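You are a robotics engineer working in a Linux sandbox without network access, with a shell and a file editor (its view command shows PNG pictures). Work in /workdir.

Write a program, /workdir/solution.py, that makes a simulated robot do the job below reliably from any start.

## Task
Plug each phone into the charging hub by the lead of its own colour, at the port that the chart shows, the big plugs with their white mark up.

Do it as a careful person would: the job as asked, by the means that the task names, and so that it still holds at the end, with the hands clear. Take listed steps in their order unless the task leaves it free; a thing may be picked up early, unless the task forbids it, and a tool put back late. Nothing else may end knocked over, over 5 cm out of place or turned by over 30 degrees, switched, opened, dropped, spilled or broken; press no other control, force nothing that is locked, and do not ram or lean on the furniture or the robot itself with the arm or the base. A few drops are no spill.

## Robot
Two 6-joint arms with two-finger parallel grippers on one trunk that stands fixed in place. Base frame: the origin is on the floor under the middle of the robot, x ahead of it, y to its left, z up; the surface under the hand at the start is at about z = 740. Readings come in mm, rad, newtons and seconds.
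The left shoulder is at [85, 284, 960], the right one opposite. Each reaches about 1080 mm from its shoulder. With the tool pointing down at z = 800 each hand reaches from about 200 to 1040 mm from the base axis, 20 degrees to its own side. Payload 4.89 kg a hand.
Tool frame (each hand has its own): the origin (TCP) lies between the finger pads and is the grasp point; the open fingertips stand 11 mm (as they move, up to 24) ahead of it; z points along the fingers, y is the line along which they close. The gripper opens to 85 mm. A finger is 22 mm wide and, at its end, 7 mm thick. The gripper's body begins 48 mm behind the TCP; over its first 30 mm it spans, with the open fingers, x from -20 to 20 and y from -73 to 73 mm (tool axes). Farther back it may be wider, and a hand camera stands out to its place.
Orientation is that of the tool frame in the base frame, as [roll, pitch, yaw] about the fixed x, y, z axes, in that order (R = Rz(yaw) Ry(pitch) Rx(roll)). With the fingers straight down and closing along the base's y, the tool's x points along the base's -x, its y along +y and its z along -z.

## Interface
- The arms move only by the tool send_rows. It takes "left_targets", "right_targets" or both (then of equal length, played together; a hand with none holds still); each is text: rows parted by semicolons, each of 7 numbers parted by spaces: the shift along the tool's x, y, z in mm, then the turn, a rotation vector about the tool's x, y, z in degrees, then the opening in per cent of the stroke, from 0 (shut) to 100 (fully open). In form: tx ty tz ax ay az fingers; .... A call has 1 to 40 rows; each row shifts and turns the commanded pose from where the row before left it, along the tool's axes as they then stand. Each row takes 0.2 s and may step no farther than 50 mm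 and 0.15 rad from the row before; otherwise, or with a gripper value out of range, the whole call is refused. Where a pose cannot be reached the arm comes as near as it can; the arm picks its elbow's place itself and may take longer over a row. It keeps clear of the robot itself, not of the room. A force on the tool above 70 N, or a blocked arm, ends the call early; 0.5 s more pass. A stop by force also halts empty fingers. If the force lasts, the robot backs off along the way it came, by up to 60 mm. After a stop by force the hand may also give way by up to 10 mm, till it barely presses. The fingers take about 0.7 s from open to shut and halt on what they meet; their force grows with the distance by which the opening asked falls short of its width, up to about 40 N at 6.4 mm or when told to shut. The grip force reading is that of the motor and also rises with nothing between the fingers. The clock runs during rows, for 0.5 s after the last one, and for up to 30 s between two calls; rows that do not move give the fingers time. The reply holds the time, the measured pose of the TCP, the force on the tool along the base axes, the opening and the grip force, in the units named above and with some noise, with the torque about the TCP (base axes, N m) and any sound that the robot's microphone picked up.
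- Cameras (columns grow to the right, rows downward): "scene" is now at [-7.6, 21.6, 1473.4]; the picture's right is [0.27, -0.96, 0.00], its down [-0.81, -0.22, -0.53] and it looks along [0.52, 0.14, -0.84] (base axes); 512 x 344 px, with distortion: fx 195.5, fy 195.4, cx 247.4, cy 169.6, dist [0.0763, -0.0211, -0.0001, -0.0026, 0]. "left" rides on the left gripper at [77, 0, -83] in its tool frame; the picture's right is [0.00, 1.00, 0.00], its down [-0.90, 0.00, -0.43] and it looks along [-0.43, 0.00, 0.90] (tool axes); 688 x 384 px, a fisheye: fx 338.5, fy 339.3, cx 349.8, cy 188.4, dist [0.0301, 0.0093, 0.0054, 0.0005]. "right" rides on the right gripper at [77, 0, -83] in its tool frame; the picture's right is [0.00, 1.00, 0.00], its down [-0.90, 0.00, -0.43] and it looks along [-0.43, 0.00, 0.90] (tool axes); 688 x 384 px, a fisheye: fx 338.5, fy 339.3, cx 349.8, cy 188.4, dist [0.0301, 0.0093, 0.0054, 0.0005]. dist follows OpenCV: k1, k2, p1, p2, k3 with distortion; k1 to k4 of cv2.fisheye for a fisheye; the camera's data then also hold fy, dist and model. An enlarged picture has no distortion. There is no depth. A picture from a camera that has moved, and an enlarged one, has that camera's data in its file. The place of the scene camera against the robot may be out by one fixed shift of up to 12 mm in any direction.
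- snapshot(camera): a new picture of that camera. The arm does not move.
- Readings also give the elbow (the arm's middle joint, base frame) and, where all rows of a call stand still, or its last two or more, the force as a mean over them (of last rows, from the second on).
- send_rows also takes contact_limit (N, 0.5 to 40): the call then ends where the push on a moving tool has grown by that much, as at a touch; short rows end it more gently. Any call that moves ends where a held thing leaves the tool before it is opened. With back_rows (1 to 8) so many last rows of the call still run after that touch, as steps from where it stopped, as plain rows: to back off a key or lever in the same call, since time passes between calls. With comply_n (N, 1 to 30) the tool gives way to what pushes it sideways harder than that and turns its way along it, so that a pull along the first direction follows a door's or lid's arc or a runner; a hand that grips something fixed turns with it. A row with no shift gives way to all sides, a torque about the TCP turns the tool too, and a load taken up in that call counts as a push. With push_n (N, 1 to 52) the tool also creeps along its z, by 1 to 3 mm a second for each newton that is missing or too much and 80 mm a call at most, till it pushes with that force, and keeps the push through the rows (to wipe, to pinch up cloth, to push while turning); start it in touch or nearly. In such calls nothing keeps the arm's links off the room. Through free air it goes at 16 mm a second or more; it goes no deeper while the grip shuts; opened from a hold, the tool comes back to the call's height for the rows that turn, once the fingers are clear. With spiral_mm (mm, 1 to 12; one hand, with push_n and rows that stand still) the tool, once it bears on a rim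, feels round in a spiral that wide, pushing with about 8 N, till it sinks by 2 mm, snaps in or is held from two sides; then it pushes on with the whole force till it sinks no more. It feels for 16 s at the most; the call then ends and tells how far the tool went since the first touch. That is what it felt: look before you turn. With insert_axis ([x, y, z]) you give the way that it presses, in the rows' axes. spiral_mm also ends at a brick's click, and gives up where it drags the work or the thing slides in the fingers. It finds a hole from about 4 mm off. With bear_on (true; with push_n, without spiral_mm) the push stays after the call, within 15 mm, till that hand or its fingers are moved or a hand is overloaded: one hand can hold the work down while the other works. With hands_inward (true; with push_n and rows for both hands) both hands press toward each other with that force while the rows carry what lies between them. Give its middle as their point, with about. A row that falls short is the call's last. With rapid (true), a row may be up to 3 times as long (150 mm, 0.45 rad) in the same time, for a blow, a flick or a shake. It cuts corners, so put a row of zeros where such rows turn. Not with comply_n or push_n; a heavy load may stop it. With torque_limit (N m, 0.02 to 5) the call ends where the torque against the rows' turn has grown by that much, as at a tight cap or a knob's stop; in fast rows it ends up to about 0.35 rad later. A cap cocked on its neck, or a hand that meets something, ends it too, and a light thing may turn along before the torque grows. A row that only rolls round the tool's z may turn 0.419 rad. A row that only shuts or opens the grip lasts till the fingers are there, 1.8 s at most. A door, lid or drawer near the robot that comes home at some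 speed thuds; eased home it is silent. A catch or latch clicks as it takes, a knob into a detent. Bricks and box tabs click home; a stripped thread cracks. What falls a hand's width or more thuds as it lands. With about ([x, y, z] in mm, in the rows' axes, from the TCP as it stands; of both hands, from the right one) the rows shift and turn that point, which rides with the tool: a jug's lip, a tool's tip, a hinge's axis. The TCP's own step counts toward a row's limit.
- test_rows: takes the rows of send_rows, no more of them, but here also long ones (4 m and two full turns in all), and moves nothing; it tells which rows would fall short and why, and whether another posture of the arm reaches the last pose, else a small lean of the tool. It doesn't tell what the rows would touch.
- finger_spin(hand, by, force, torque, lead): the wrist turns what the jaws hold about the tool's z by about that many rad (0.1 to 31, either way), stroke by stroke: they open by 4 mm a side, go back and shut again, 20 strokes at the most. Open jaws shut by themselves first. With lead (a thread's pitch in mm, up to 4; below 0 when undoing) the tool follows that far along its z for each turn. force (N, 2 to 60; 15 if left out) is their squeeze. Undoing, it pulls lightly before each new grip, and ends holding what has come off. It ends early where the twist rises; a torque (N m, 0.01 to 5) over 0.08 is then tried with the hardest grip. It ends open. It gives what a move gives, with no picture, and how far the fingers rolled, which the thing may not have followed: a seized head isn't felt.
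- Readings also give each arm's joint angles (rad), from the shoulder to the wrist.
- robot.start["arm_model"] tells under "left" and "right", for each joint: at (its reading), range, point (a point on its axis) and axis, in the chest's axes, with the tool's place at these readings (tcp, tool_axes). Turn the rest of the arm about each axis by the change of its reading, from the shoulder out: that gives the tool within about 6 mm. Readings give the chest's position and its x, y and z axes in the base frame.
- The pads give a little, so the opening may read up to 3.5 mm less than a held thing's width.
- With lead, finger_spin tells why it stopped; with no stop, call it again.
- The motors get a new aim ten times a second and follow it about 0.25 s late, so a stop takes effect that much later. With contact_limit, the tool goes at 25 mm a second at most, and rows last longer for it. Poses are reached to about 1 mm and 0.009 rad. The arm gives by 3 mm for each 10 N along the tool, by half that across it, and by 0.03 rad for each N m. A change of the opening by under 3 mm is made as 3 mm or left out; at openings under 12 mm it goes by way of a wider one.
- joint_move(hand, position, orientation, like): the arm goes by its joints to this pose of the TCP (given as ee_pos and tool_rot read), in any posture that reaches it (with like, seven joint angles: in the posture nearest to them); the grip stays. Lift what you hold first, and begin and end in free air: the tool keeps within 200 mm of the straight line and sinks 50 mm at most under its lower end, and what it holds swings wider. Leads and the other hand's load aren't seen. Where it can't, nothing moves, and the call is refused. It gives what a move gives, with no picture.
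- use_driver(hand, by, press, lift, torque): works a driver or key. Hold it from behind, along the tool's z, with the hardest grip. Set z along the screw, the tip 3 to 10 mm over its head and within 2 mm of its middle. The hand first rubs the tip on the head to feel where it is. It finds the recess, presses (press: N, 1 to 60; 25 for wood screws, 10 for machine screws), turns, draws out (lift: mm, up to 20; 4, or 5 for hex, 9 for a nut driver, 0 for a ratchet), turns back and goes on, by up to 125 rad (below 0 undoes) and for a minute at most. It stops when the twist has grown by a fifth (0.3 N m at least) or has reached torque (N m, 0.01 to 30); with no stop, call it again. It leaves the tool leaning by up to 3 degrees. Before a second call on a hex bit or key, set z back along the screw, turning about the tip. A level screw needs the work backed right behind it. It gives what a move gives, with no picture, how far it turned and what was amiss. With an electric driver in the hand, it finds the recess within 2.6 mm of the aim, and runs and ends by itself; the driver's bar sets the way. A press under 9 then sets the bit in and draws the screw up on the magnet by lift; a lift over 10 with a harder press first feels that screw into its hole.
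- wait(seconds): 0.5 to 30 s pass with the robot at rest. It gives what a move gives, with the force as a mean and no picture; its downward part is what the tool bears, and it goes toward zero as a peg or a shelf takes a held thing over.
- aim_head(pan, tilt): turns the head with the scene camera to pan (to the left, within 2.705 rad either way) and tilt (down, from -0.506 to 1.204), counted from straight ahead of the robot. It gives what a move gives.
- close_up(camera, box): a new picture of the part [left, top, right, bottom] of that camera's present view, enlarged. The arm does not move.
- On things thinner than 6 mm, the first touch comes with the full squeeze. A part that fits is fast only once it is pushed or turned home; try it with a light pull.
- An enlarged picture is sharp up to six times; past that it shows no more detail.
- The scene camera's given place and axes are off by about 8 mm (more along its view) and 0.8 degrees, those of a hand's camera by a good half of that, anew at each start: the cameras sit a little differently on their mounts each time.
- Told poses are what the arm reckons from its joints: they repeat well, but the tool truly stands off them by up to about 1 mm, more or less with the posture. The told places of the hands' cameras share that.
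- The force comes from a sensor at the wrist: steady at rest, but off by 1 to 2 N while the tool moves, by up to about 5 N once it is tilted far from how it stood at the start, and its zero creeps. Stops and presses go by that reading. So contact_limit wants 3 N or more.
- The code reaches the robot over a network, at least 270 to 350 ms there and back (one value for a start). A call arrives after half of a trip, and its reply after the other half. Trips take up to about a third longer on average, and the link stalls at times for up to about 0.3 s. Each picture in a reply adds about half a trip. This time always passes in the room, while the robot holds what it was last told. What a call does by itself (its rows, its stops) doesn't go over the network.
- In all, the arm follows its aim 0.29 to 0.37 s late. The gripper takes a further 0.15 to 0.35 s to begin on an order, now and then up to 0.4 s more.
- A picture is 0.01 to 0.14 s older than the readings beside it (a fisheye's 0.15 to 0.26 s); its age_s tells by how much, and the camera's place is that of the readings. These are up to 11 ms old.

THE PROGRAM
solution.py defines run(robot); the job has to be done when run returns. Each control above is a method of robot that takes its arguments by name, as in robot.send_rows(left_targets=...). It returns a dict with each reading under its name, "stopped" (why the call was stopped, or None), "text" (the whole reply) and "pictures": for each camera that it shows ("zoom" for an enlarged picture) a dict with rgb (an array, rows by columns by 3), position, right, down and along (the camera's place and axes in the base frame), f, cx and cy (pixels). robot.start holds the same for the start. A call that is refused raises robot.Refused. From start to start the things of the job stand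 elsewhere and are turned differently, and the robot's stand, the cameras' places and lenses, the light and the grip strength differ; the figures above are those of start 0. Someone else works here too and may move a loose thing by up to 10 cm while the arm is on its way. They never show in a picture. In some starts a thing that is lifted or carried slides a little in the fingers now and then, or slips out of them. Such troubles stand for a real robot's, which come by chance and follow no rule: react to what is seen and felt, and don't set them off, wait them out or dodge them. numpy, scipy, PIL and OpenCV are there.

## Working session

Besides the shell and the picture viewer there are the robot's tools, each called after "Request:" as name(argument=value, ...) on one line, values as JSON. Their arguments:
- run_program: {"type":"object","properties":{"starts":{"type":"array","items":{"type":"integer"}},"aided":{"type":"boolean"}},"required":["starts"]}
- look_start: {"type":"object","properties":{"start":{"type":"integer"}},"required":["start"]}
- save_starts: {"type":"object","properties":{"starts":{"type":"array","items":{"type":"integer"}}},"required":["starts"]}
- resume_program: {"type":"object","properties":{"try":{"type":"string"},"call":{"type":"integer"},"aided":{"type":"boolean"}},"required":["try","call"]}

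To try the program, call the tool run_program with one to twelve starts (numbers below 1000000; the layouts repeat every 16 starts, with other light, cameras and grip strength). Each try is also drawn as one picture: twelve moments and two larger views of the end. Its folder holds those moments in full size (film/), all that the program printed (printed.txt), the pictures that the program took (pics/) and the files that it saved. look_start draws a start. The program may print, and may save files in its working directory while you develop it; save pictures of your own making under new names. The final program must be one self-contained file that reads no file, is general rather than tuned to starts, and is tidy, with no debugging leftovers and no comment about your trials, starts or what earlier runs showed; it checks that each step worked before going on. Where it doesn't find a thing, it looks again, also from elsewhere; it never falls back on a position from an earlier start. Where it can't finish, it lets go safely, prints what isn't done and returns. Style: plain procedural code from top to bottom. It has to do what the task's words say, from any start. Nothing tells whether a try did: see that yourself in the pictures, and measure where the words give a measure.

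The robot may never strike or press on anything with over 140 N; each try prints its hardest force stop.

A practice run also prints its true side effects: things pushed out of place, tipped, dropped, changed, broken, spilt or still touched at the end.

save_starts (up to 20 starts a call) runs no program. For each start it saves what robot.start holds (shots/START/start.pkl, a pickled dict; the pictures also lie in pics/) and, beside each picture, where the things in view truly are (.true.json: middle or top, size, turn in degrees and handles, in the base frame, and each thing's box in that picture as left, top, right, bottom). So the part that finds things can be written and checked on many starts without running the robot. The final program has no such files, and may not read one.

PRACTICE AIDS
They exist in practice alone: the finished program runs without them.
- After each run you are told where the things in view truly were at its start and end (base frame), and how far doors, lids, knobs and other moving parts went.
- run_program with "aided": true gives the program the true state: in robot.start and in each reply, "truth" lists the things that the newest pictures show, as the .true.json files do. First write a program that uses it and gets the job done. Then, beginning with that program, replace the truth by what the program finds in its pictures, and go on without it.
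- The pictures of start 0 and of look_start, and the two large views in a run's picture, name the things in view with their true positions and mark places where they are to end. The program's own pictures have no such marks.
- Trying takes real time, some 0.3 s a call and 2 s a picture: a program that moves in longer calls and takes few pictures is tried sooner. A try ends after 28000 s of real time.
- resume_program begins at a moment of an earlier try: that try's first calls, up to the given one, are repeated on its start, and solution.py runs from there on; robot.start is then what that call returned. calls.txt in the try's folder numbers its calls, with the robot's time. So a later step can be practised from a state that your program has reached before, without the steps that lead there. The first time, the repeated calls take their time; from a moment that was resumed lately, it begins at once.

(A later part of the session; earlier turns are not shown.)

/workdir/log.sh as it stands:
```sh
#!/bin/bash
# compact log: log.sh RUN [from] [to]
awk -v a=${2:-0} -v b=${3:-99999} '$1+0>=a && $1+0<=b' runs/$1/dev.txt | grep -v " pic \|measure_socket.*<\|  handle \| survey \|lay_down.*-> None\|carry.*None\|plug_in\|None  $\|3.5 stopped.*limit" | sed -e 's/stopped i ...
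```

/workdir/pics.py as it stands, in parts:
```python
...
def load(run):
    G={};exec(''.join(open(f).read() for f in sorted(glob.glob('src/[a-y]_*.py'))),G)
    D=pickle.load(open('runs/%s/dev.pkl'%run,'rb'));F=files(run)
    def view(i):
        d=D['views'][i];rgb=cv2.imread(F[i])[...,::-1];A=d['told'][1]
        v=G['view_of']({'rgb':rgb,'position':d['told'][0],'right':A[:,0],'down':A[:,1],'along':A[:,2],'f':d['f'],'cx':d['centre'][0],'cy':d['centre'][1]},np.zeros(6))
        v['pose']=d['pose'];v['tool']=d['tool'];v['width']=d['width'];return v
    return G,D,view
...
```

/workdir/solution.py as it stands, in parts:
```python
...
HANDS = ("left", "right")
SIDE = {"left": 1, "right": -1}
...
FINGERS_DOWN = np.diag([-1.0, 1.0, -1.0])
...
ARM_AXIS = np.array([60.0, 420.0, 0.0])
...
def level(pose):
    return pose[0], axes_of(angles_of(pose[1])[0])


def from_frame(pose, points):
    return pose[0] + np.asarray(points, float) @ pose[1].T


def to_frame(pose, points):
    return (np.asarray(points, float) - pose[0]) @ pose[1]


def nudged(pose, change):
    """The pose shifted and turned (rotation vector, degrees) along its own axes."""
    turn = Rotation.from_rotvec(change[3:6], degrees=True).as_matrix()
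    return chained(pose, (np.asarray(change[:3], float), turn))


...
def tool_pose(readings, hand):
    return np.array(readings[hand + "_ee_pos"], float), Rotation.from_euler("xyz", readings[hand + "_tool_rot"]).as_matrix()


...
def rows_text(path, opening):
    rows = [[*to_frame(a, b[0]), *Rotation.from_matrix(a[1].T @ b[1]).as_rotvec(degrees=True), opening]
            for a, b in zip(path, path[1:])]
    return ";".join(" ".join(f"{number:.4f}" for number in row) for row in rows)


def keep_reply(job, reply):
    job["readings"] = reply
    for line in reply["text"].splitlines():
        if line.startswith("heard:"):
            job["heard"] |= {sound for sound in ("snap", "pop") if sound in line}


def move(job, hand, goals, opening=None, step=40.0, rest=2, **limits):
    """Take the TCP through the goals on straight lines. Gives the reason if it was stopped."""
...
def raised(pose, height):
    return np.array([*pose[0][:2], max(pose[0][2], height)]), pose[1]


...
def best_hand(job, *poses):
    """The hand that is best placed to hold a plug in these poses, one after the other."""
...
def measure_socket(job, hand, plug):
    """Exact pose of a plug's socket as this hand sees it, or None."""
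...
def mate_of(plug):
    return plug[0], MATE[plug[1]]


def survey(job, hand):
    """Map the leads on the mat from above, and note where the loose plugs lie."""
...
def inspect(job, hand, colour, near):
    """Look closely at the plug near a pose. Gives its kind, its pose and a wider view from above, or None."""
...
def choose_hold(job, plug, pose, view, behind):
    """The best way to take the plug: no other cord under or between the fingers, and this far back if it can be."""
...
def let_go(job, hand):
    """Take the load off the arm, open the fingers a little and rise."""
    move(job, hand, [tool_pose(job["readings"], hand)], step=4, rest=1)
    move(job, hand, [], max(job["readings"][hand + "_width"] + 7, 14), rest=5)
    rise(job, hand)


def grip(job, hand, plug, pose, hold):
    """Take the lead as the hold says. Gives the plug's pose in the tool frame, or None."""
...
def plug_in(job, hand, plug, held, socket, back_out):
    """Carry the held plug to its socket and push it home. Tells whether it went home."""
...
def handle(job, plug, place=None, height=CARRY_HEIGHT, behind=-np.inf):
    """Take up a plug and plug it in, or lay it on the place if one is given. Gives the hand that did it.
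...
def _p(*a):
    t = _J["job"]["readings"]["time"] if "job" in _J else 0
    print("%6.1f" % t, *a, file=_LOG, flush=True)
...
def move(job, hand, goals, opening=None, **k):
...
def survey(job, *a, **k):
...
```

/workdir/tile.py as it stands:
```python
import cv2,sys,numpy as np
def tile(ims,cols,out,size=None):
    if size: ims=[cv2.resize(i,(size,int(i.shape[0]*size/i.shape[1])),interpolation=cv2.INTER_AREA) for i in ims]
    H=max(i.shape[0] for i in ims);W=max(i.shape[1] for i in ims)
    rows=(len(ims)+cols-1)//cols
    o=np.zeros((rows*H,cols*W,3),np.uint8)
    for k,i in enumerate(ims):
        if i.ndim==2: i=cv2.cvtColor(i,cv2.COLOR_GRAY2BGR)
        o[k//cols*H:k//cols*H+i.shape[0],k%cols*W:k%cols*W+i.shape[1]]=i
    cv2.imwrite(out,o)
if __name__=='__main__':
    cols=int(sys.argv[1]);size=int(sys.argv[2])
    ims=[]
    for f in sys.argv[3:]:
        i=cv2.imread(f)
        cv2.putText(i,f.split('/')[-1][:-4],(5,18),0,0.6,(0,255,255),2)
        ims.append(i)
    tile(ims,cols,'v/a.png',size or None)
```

View /workdir/v/b.png

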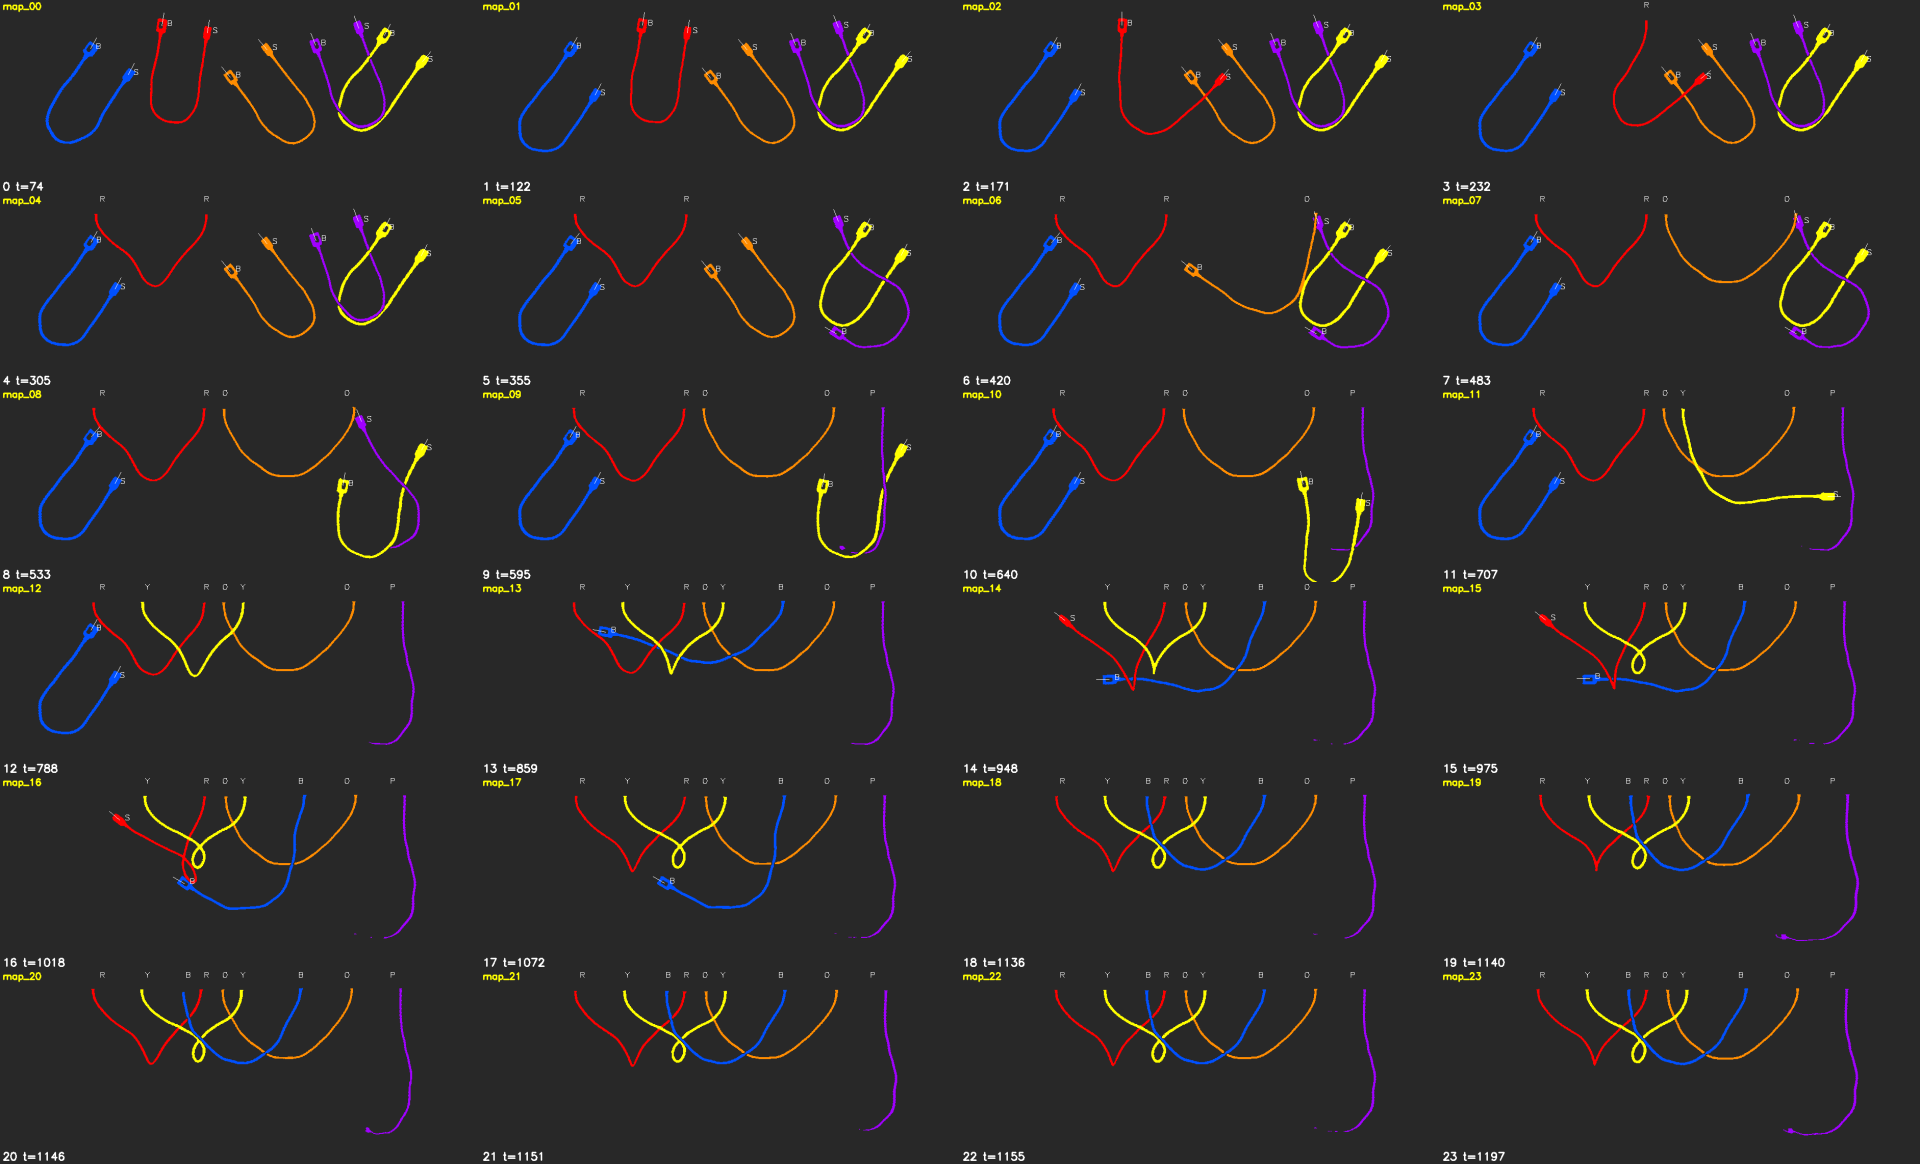

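View /workdir/v/c.png

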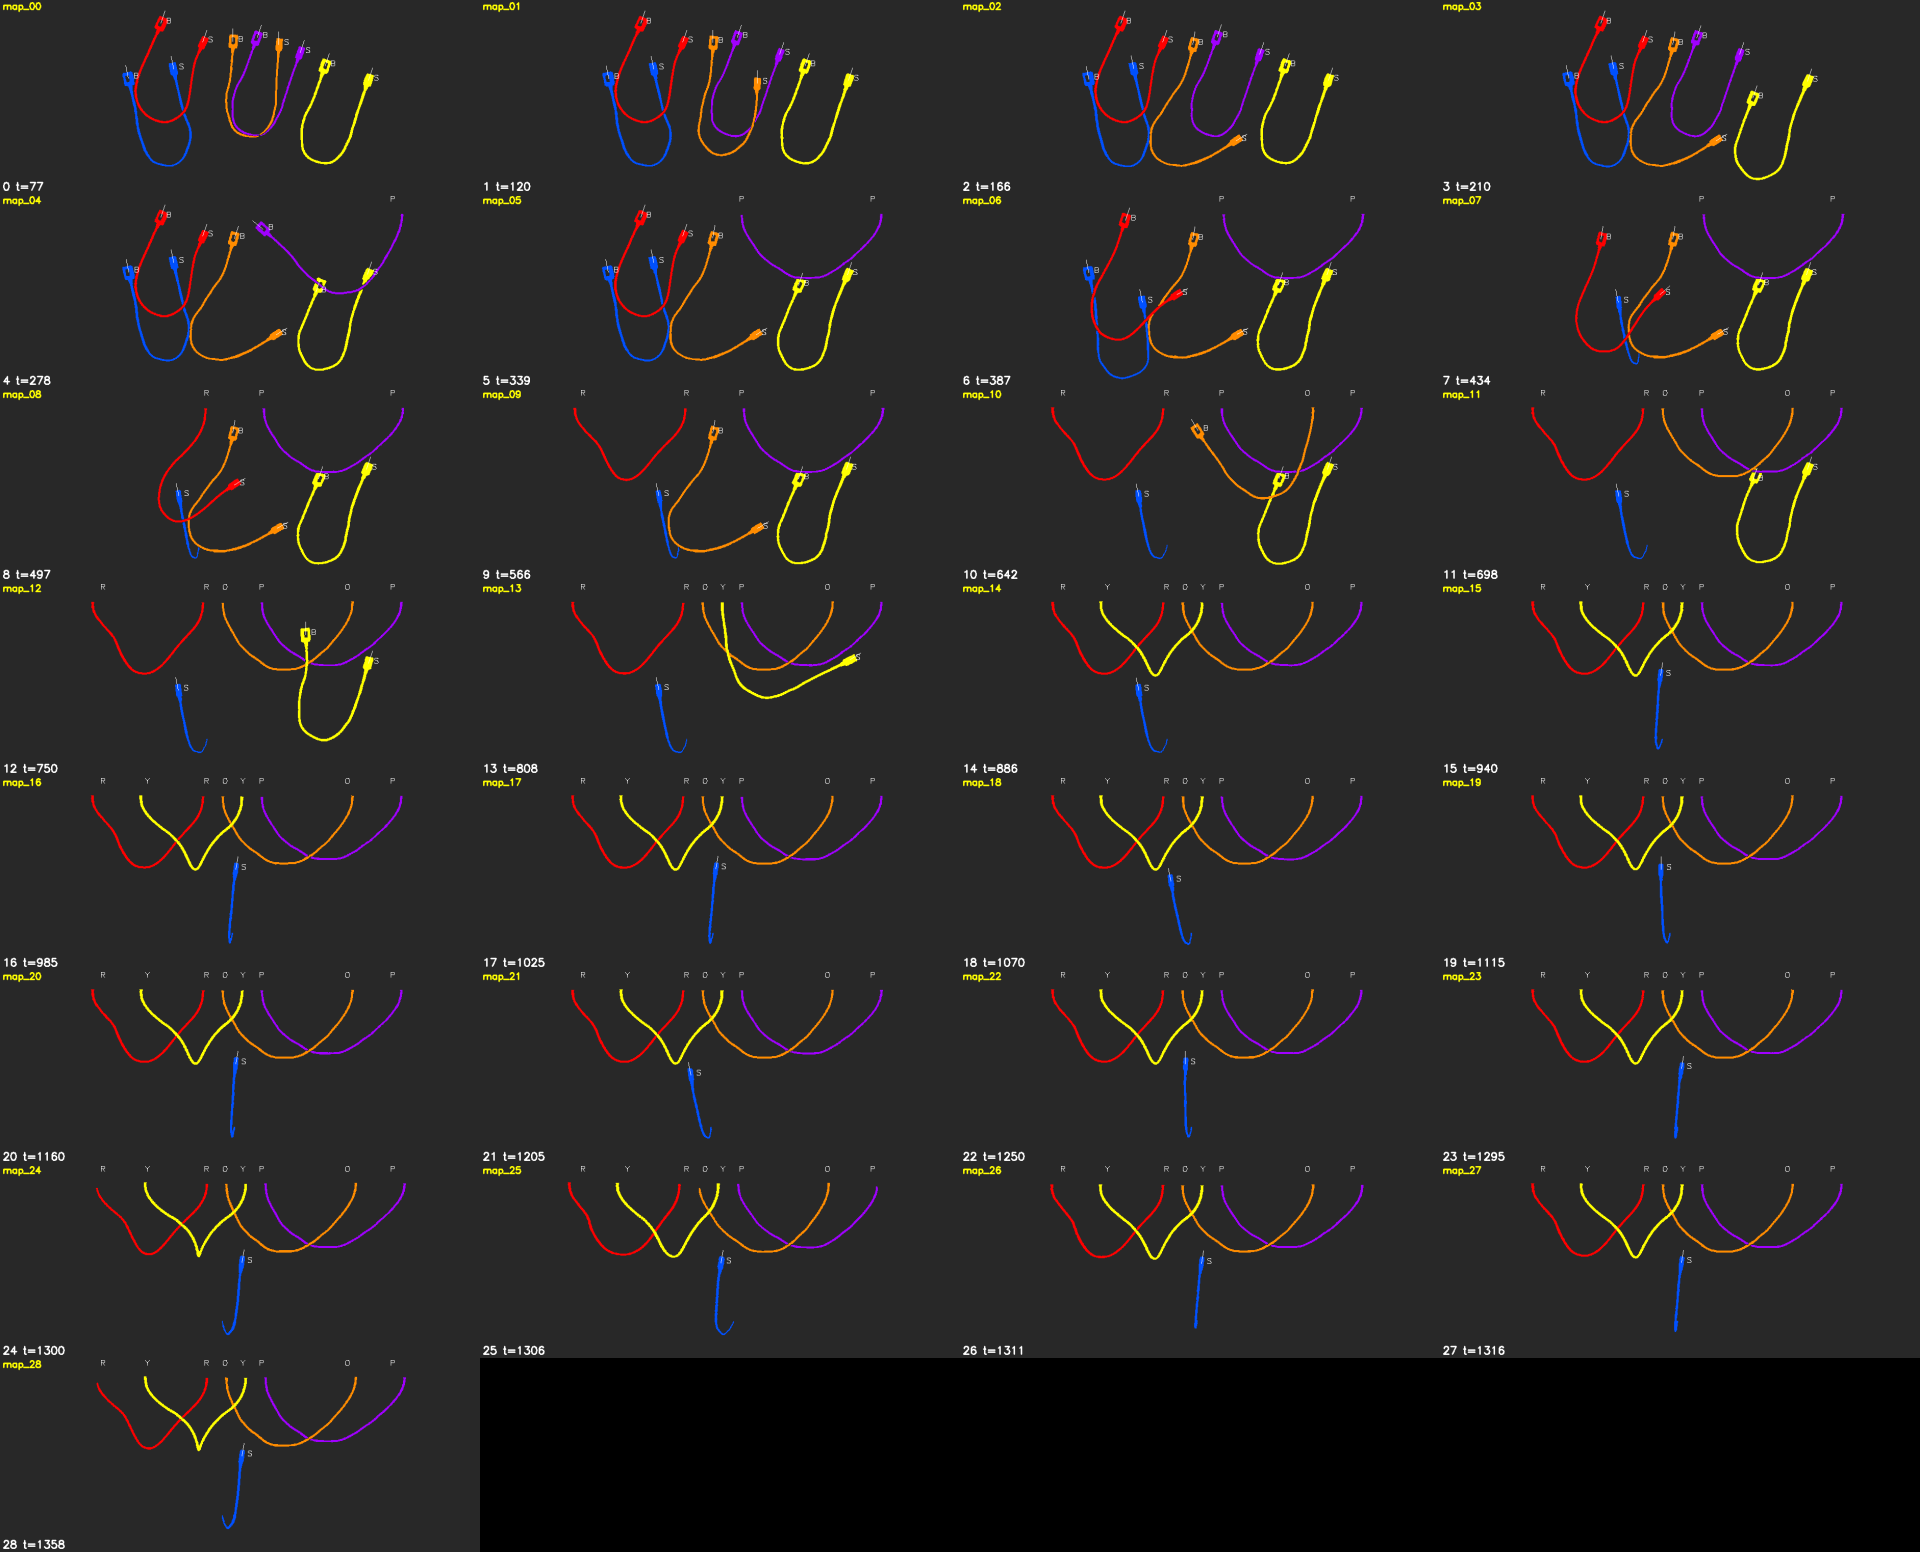

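View /workdir/v/d.png

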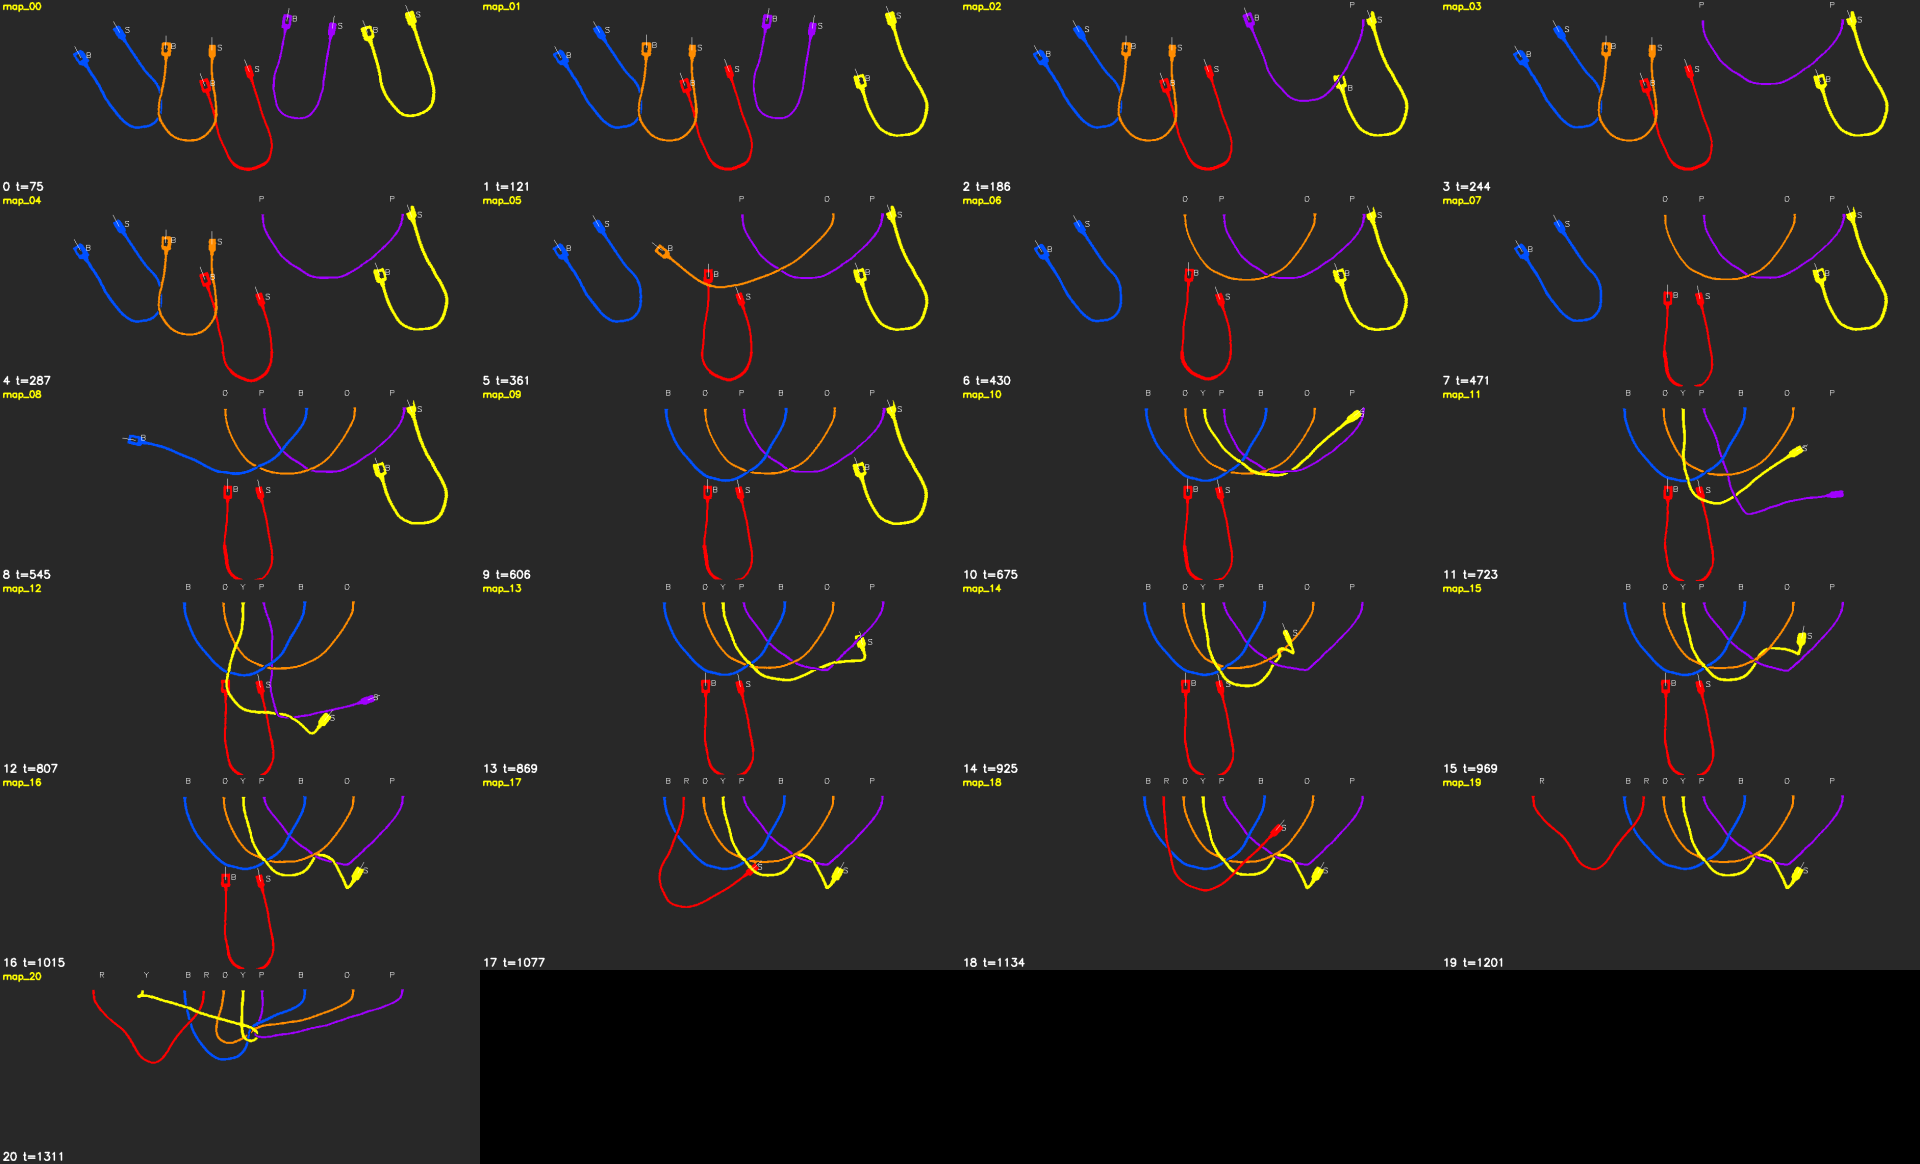

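```bash
cd /workdir && cp -r src src_v013 && python3 -c "
import json,glob
f=sorted(glob.glob('shots/0/pics/*scene*.true.json'))[0]
d=json.load(open(f)); print(type(d)); print(json.dumps(d)[:900])"
cat > x1.py <<'EOF'

# ================= experiment
def truth_of(job, name):
    rep = job["robot"].snapshot(camera="scene")
    for t in rep.get("truth", []):
        if t.get("name") == name:
            return np.array(t["middle"]), t.get("turn", t.get("turned"))
    return None

def lay_way(end, straight, turn, length=340):
    way = [end]
    for s in range(0, length, 10):
        done = np.clip((np.array([s, s + 10]) - straight) / (abs(turn) + 1e-9), 0, 1)
        way.append(nudged(way[-1], [-10, 0, 0, 0, 0, turn * (done[1] - done[0])]))
    return way[::-1]

def plug_all(job):
    robot = job["robot"]
    for hand in HANDS:
        for z in (1150, 1250):
            out = []
            for r in (250, 300, 350, 700, 750, 800, 850, 900):
                p = ARM_AXIS * [1, SIDE[hand], 1] + [r * 0.8, -SIDE[hand] * r * 0.6, z]
                t = robot.test_rows(**{hand + "_targets": rows_text([job["aim"][hand], (p, FINGERS_DOWN)], 100)})["text"]
                out.append((r, "fall short" not in t))
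            _p(hand, z, out)
    keep_reply(job, robot.aim_head(pan=0.0, tilt=0.75))
    for colour in ("blue", "orange", "purple", "yellow", "red"):
        survey(job, "right")
        plug = colour, "big"
        if plug not in job["loose"]:
            continue
        near = job["loose"][plug]
        hand = best_hand(job, near, job["sockets"][plug])
        socket = measure_socket(job, hand, plug)
        found = inspect(job, hand, colour, near)
        if not found or found[0] != "big":
            continue
        kind, pose, view = found
        hold = choose_hold(job, plug, pose, view, -np.inf)
        held = grip(job, hand, plug, pose, hold)
        if held is None:
            continue
        side = 1 if colour in ("blue", "orange", "purple") else -1
        start = job["aim"][hand]
        top = job["row"][0][2] + 490
        foot = to_frame(job["row"], start[0]); foot[0] = -110
        foot = from_frame(job["row"], foot)
        stop = move(job, hand, [raised(start, start[0][2] + 50), (np.r_[foot[:2], top], start[1])], step=20, contact_limit=4)
        _p("lift", stop, job["readings"]["text"][-200:].replace("\n", "|"))
        for _ in range(3):
            t = truth_of(job, "small %s plug" % colour)
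            _p("hang", None if t is None else (to_frame(tool_pose(job["readings"], hand), t[0]), t[1]))
        robot.close_up(camera="scene", box=[100, 0, 400, 260])
        way = lay_way(level(nudged(socket, [-45, 0, 0, 0, 0, 0])), 30, 100 * side)
        goals = [(np.r_[way[0][0][:2], top], way[0][1] @ FINGERS_DOWN)]
        move(job, hand, goals, step=20, rest=8)
        for _ in range(3):
            t = truth_of(job, "small %s plug" % colour)
            _p("hang2", None if t is None else (to_frame(tool_pose(job["readings"], hand), t[0]), t[1]))
        goals = [(np.r_[p[0][:2], job["row"][0][2] + 23.8 + max(400 - 10.3 * i, 55)], p[1] @ FINGERS_DOWN) for i, p in enumerate(way)]
        _p("landing from", way[0])
        for k in range(0, len(goals), 7):
            move(job, hand, goals[k:k + 7], step=12, rest=0)
            t = truth_of(job, "small %s plug" % colour)
            _p("lay", k, to_frame(job["row"], tool_pose(job["readings"], hand)[0]), None if t is None else (to_frame(job["row"], t[0]), t[1]))
        ok = hold["ready"] and plug_in(job, hand, plug, held, socket, 0)
        let_go(job, hand)
        if ok:
            job["seated"][plug] = hand
            survey(job, hand)
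            if mate_of(plug) in job["loose"]:
                handle(job, mate_of(plug))
EOF
cat src/[a-z]_*.py x1.py > solution.py
```

```text
<class 'dict'>
{"time_s": 0.0, "things": [{"name": "red lead", "centre": [412.0, 190.0, 744.0], "corners": [[345.0, 212.0, 742.0], [351.0, 152.0, 742.0], [511.0, 158.0, 745.0], [495.0, 242.0, 746.0]], "top_z": 746.0, "box": [225, 158, 250, 192]}, {"name": "big red plug", "centre": [515.0, 245.0, 745.0], "size": [17.0, 9.0, 44.0], "yaw": -83.0, "tilt": 88, "foot_top_z": [740.0, 750.0], "box": [230, 151, 234, 158]}, {"name": "small red plug", "centre": [528.0, 160.0, 745.0], "size": [13.0, 8.0, 40.0], "yaw": -84.0, "tilt": 88, "foot_top_z": [740.0, 749.0]}, {"name": "yellow lead", "centre": [488.0, -110.0, 742.0], "corners": [[418.0, -121.0, 742.0], [566.0, -178.0, 744.0], [587.0, -90.0, 744.0], [436.0, -64.0, 742.0]], "top_z": 745.0, "box": [294, 158, 326, 192]}, {"name": "big yellow plug", "centre": [607.0, -95.0, 744.0], "size": [17.0, 9.0, 44.0], "yaw": -105.0, "tilt": 90, "foot_top_z": [740.0, 749.0
```

```bash
cd /workdir && python3 - <<'EOF'
s=open('x1.py').read()
s=s.replace('''    for t in rep.get("truth", []):
        if t.get("name") == name:
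            return np.array(t["middle"]), t.get("turn", t.get("turned"))''','''    tr = rep.get("truth", [])
    for t in (tr["things"] if isinstance(tr, dict) else tr):
        if t.get("name") == name:
            return np.array(t["centre"]), t.get("yaw"), t.get("tilt")''').replace("t[1]))","t[1:]))")
open('x1.py','w').write(s)
EOF
cat src/[a-z]_*.py x1.py > solution.py; python3 -m py_compile solution.py
```

```text
(no output)
```

Request:
run_program(starts=[0,2,12], aided=true)

```text
start 0: the program ran to its end; ended at 635 s after 337 calls; force stops 0; side effects: none; picture: runs/014_start0/film.png
truly, at the start (base frame, mm): red lead middle [412.0, 190.0, 744.0]; big red plug middle [515.0, 245.0, 745.0], turned -83.0 degrees; small red plug middle [528.0, 160.0, 745.0], turned -84.0 degrees; yellow lead middle [488.0, -110.0, 742.0]; big yellow plug middle [607.0, -95.0, 744.0], turned -105.0 degrees; small yellow plug middle [583.0, -182.0, 744.0], turned -105.0 degrees; blue lead middle [418.0, 316.0, 742.0]; big blue plug middle [494.0, 409.0, 744.0], turned -61.0 degrees; small blue plug middle [537.0, 330.0, 744.0], turned -61.0 degrees; orange lead middle [467.0, 189.0, 743.0]; big orange plug middle [584.0, 163.0, 744.0], turned -126.0 degrees; small orange plug middle [530.0, 89.0, 744.0], turned -123.0 degrees; purple lead middle [355.0, -21.0, 742.0]; big purple plug middle [442.0, 60.0, 744.0], turned -69.0 degrees; small purple plug middle [474.0, -24.0, 744.0], turned -69.0 degrees
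truly, at the end (base frame, mm): red lead middle [412.0, 190.0, 744.0]; big red plug middle [515.0, 245.0, 745.0], turned -83.0 degrees; small red plug middle [528.0, 160.0, 745.0], turned -84.0 degrees; yellow lead middle [576.0, 168.0, 769.0]; big yellow plug middle [582.0, 1.0, 754.0], turned -164.0 degrees; small yellow plug middle [447.0, 260.0, 746.0], turned 78.0 degrees; blue lead middle [519.0, 61.0, 754.0]; big blue plug middle [617.0, 172.0, 772.0], turned -90.0 degrees; small blue plug middle [617.0, -50.0, 772.0], turned -90.0 degrees; orange lead middle [466.0, 189.0, 743.0]; big orange plug middle [584.0, 163.0, 744.0], turned -126.0 degrees; small orange plug middle [530.0, 89.0, 744.0], turned -123.0 degrees; purple lead middle [525.0, -100.0, 755.0]; big purple plug middle [617.0, 28.0, 771.0], turned -89.0 degrees; small purple plug middle [617.0, -230.0, 772.0], turned -91.0 degrees; boxed phone middle [485.0, -567.0, 748.0], turned 0.0 degrees
Chart: red 2, orange 3, yellow 4, blue 1, purple 5
Not plugged in: big red, small red, big orange, small orange, big yellow, small yellow
time 634.9 seated 4 tries {} draws 0

start 2: the program ran to its end; ended at 858 s after 452 calls; force stops 0; side effects: none; picture: runs/014_start2/film.png
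truly, at the start (base frame, mm): red lead middle [428.0, 98.0, 742.0]; big red plug middle [545.0, 124.0, 744.0], turned -99.0 degrees; small red plug middle [530.0, 36.0, 744.0], turned -99.0 degrees; yellow lead middle [409.0, -285.0, 743.0]; big yellow plug middle [525.0, -311.0, 745.0], turned -124.0 degrees; small yellow plug middle [474.0, -385.0, 744.0], turned -124.0 degrees; blue lead middle [382.0, 290.0, 742.0]; big blue plug middle [499.0, 264.0, 744.0], turned -125.0 degrees; small blue plug middle [447.0, 190.0, 744.0], turned -125.0 degrees; orange lead middle [382.0, -113.0, 742.0]; big orange plug middle [444.0, -11.0, 744.0], turned -53.0 degrees; small orange plug middle [498.0, -83.0, 744.0], turned -53.0 degrees; purple lead middle [420.0, -258.0, 744.0]; big purple plug middle [506.0, -177.0, 744.0], turned -70.0 degrees; small purple plug middle [541.0, -261.0, 744.0], turned -69.0 degrees
truly, at the end (base frame, mm): red lead middle [459.0, 70.0, 752.0]; big red plug middle [553.0, 36.0, 759.0], turned -155.0 degrees; small red plug middle [447.0, 246.0, 744.0], turned 171.0 degrees; yellow lead middle [510.0, 72.0, 761.0]; big yellow plug middle [567.0, -36.0, 772.0], turned -90.0 degrees; small yellow plug middle [567.0, 150.0, 772.0], turned -91.0 degrees; blue lead middle [467.0, -42.0, 753.0]; big blue plug middle [566.0, 71.0, 772.0], turned -86.0 degrees; small blue plug middle [566.0, -148.0, 771.0], turned -95.0 degrees; orange lead middle [430.0, -34.0, 745.0]; big orange plug middle [564.0, 16.0, 755.0], turned -89.0 degrees; small orange plug middle [502.0, -88.0, 745.0], turned -85.0 degrees; purple lead middle [476.0, -202.0, 756.0]; big purple plug middle [567.0, -72.0, 772.0], turned -89.0 degrees; small purple plug middle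 [567.0, -330.0, 772.0], turned -90.0 degrees; boxed phone middle [435.0, -667.0, 748.0], turned 0.0 degrees
Chart: red 2, orange 3, yellow 4, blue 1, purple 5
Not plugged in: big red, small red, small orange
time 857.9 seated 7 tries {} draws 0

start 12: the program ran to its end; ended at 705 s after 379 calls; force stops 0; side effects: none; picture: runs/014_start12/film.png
truly, at the start (base frame, mm): red lead middle [426.0, 220.0, 743.0]; big red plug middle [548.0, 224.0, 744.0], turned -115.0 degrees; small red plug middle [510.0, 143.0, 744.0], turned -115.0 degrees; yellow lead middle [346.0, -105.0, 742.0]; big yellow plug middle [465.0, -97.0, 744.0], turned -108.0 degrees; small yellow plug middle [436.0, -182.0, 744.0], turned -108.0 degrees; blue lead middle [341.0, 221.0, 742.0]; big blue plug middle [440.0, 288.0, 744.0], turned -78.0 degrees; small blue plug middle [458.0, 200.0, 744.0], turned -78.0 degrees; orange lead middle [400.0, 47.0, 742.0]; big orange plug middle [513.0, 83.0, 744.0], turned -95.0 degrees; small orange plug middle [506.0, -7.0, 744.0], turned -95.0 degrees; purple lead middle [401.0, 32.0, 742.0]; big purple plug middle [520.0, 37.0, 744.0], turned -109.0 degrees; small purple plug middle [490.0, -48.0, 744.0], turned -110.0 degrees
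truly, at the end (base frame, mm): red lead middle [519.0, 281.0, 758.0]; big red plug middle [541.0, 107.0, 756.0], turned -163.0 degrees; small red plug middle [428.0, 439.0, 744.0], turned 20.0 degrees; yellow lead middle [527.0, 199.0, 766.0]; big yellow plug middle [560.0, 82.0, 755.0], turned 141.0 degrees; small yellow plug middle [419.0, 170.0, 747.0], turned 132.0 degrees; blue lead middle [427.0, 37.0, 743.0]; big blue plug middle [536.0, 152.0, 746.0], turned -59.0 degrees; small blue plug middle [498.0, -107.0, 744.0], turned -141.0 degrees; orange lead middle [472.0, -19.0, 757.0]; big orange plug middle [567.0, 100.0, 772.0], turned -89.0 degrees; small orange plug middle [567.0, -140.0, 772.0], turned -91.0 degrees; purple lead middle [474.0, -101.0, 763.0]; big purple plug middle [567.0, 28.0, 772.0], turned -88.0 degrees; small purple plug middle [567.0, -230.0, 772.0], turned -91.0 degrees; boxed phone middle [435.0, -567.0, 748.0], turned 0.0 degrees
Chart: red 2, orange 3, yellow 4, blue 1, purple 5
Not plugged in: big red, small red, big yellow, small yellow, big blue, small blue
time 704.7 seated 4 tries {} draws 0
```

```bash
cd /workdir; ./log.sh 014_start12 50 480 230 | grep -v "inspect\|hold ->"; python3 tile.py 4 480 runs/014_start12/map_*.png runs/014_start2/map_*.png runs/014_start0/map_*.png
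```

```text
 52.5 calibrated right [-2.11, -0.6, -8.4, 0.32, -0.09, 0.11] [580.2 100 740.9] -0.20
 71.8 left 1150 [(250, True), (300, True), (350, True), (700, True), (750, True), (800, True), (850, False), (900, False)]
 71.8 left 1250 [(250, True), (300, True), (350, True), (700, True), (750, False), (800, False), (850, False), (900, False)]
 71.8 right 1150 [(250, True), (300, True), (350, True), (700, True), (750, True), (800, True), (850, False), (900, False)]
 71.8 right 1250 [(250, True), (300, True), (350, True), (700, True), (750, False), (800, False), (850, False), (900, False)]
 124.3 grip L -> <[15.2 0 23.1] [0 -0 0]>
 144.3 lift None , 1360.9]|left joints allow a turn about the tool's z of: [3.142, -2.793]|chest position: [0.2, 0.0, 960.0]|chest axes: [[1.0, 0.0, 0.0], [0.0, 1.0, 0.0], [0.0, 0.0, 1.0]]|head pan, tilt: [0.0, 0.752]
 144.3 hang (array([96.6, -20 , 382.4]), (117.0, 7))
 144.3 hang (array([96.6, -20 , 382.4]), (117.0, 7))
 144.3 hang (array([96.6, -20 , 382.4]), (117.0, 7))
 152.7 hang2 (array([82.3, -18.4, 384]), (-155.0, 8))
 152.7 hang2 (array([85.4, -18.8, 384]), (-156.0, 8))
 152.7 hang2 (array([88.5, -19.3, 384]), (-156.0, 8))
 152.7 landing from (array([478.4, -97.1, 771.3]), array([[-0.2, -1 , 0],
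 158.7 lay 0 [-111.4 -139.3 361] (array([-66.2, -280.2, 19.1]), (-154.0, 22))
 162.9 lay 7 [-123.6 -69.6 289.2] (array([-72.3, -272.2, 12.1]), (-155.0, 63))
 167.1 lay 14 [-136.1 -0.8 216.4] (array([-72.3, -269.2, 7.1]), (-164.0, 88))
 171.3 lay 21 [-113.5 61.7 144.3] (array([-72.3, -262.2, 7.1]), (-156.0, 87))
 175.4 lay 28 [-45.5 71.5 77.3] (array([-82.5, -209.2, 4.1]), (-149.0, 88))
 221.5 grip R -> <[-2.3 -0 19.5] [0 0 0]>
 241.6 lift None , 1354.0]|right joints allow a turn about the tool's z of: [2.269, -3.84]|chest position: [0.2, 0.0, 960.0]|chest axes: [[1.0, 0.0, 0.0], [0.0, 1.0, 0.0], [0.0, 0.0, 1.0]]|head pan, tilt: [0.0, 0.752]
 241.6 hang (array([75.9, -22 , 381.8]), (100.0, 7))
 241.6 hang (array([75.9, -22 , 381.8]), (100.0, 7))
 241.6 hang (array([75.9, -22 , 381.8]), (100.0, 7))
 249.2 hang2 (array([71.4, -18.4, 382.6]), (-155.0, 7))
 249.2 hang2 (array([73.6, -19 , 382.6]), (-155.0, 7))
 249.2 hang2 (array([74.9, -20.8, 381.6]), (-155.0, 7))
 249.2 landing from (array([479 , -168.6, 772.1]), array([[-0.2, -1 , 0],
 255.3 lay 0 [-111.1 -210.5 360.9] (array([-67 , -334.2, 19.1]), (-152.0, 21))
 259.5 lay 7 [-123.2 -141.6 288.2] (array([-74.1, -327.2, 12.1]), (-151.0, 63))
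 263.7 lay 14 [-135.2 -72.5 216.1] (array([-74.1, -324.2, 6.1]), (-150.0, 90))
 268.0 lay 21 [-112.7 -10.7 143.6] (array([-71.1, -322.2, 7.1]), (-151.0, 90))
 271.9 lay 28 [-44.9 -0 76.8] (array([-76.2, -291.2, 3.1]), (-149.0, 90))
 275.7 held_pose R -> <[-2.1 0.3 19.3] [0 0.1 0]>
 283.1 mv r [-15.1 0.1 51] err [-8.4 -0.2 -0.8] F [-0.4 0.3 -0.5] w 16.8 14 r15: limit ['heard: snap']
 283.1 push_home R -> True
 292.7 >> handle ((orange small))
 324.6 grip R -> <[-2.6 -0 20.4] [0 -0 0]>
 332.3 held_pose R -> <[-2.8 0.1 20.1] [0 0.3 0]>
 338.2 mv r [-18.8 -239.8 51.6] err [-12.8 0.2 -0.3] F [-0.9 0.1 0.6] w 12.9 14 r8: limit 
 342.0 mv r [-13.7 -240.2 52] err [-11.9 -0.2 0.1] F [-3.3 -0.2 1.8] w 12.9 26 r14: limit ['heard: snap']
 342.0 push_home R -> True
 351.1 is_seated R -> True
 385.6 grip R -> <[-2.4 0 19.7] [0 -0 0]>
 405.8 lift None 1368.0]|right joints allow a turn about the tool's z of: [2.094, -4.014]|chest position: [0.2, 0.0, 960.0]|chest axes: [[1.0, 0.0, 0.0], [0.0, 1.0, 0.0], [0.0, 0.0, 1.0]]|head pan, tilt: [0.0, 0.752]
 405.8 hang (array([69.5, -21.5, 385.9]), (79.0, 8))
 405.8 hang (array([69.5, -21.5, 385.9]), (79.0, 8))
 405.8 hang (array([69.5, -21.5, 385.9]), (79.0, 8))
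 413.9 hang2 (array([63.6, -17.4, 386.7]), (-161.0, 7))
 413.9 hang2 (array([65.9, -19 , 386.7]), (-161.0, 7))
 413.9 hang2 (array([68.2, -20.6, 386.7]), (-161.0, 7))
 413.9 landing from (array([478.3, -240.8, 772.8]), array([[-0.2, -1 , 0],
 419.8 lay 0 [-110.6 -282.5 361.2] (array([-69.8, -401.2, 18.1]), (-159.0, 29))
 424.0 lay 7 [-123.1 -213.2 288.5] (array([-73.8, -393.2, 11.1]), (-164.0, 71))
 428.3 lay 14 [-135.2 -144.4 216.1] (array([-73.9, -390.2, 6.1]), (172.0, 88))
 432.6 lay 21 [-113.3 -82.7 144.2] (array([-70.9, -389.2, 8.1]), (-165.0, 85))
 436.6 lay 28 [-45.4 -72.6 76.9] (array([-69.9, -367.2, 3.1]), (-151.0, 90))
 440.4 held_pose R -> <[-2.3 -0.1 19.6] [0 3.6 0]>
 447.2 mv r [-18.7 -71.9 51.3] err [-12.5 -0.3 -1.2] F [0.6 -0.1 0.7] w 17.1 14 r11: limit 
 450.8 mv r [-13.9 -72.1 51.6] err [-11.9 -0.4 -0.9] F [-1.9 -1.5 1.3] w 16.8 26 r14: limit ['heard: snap']
 450.8 push_home R -> True
 460.4 >> handle ((purple small))
```

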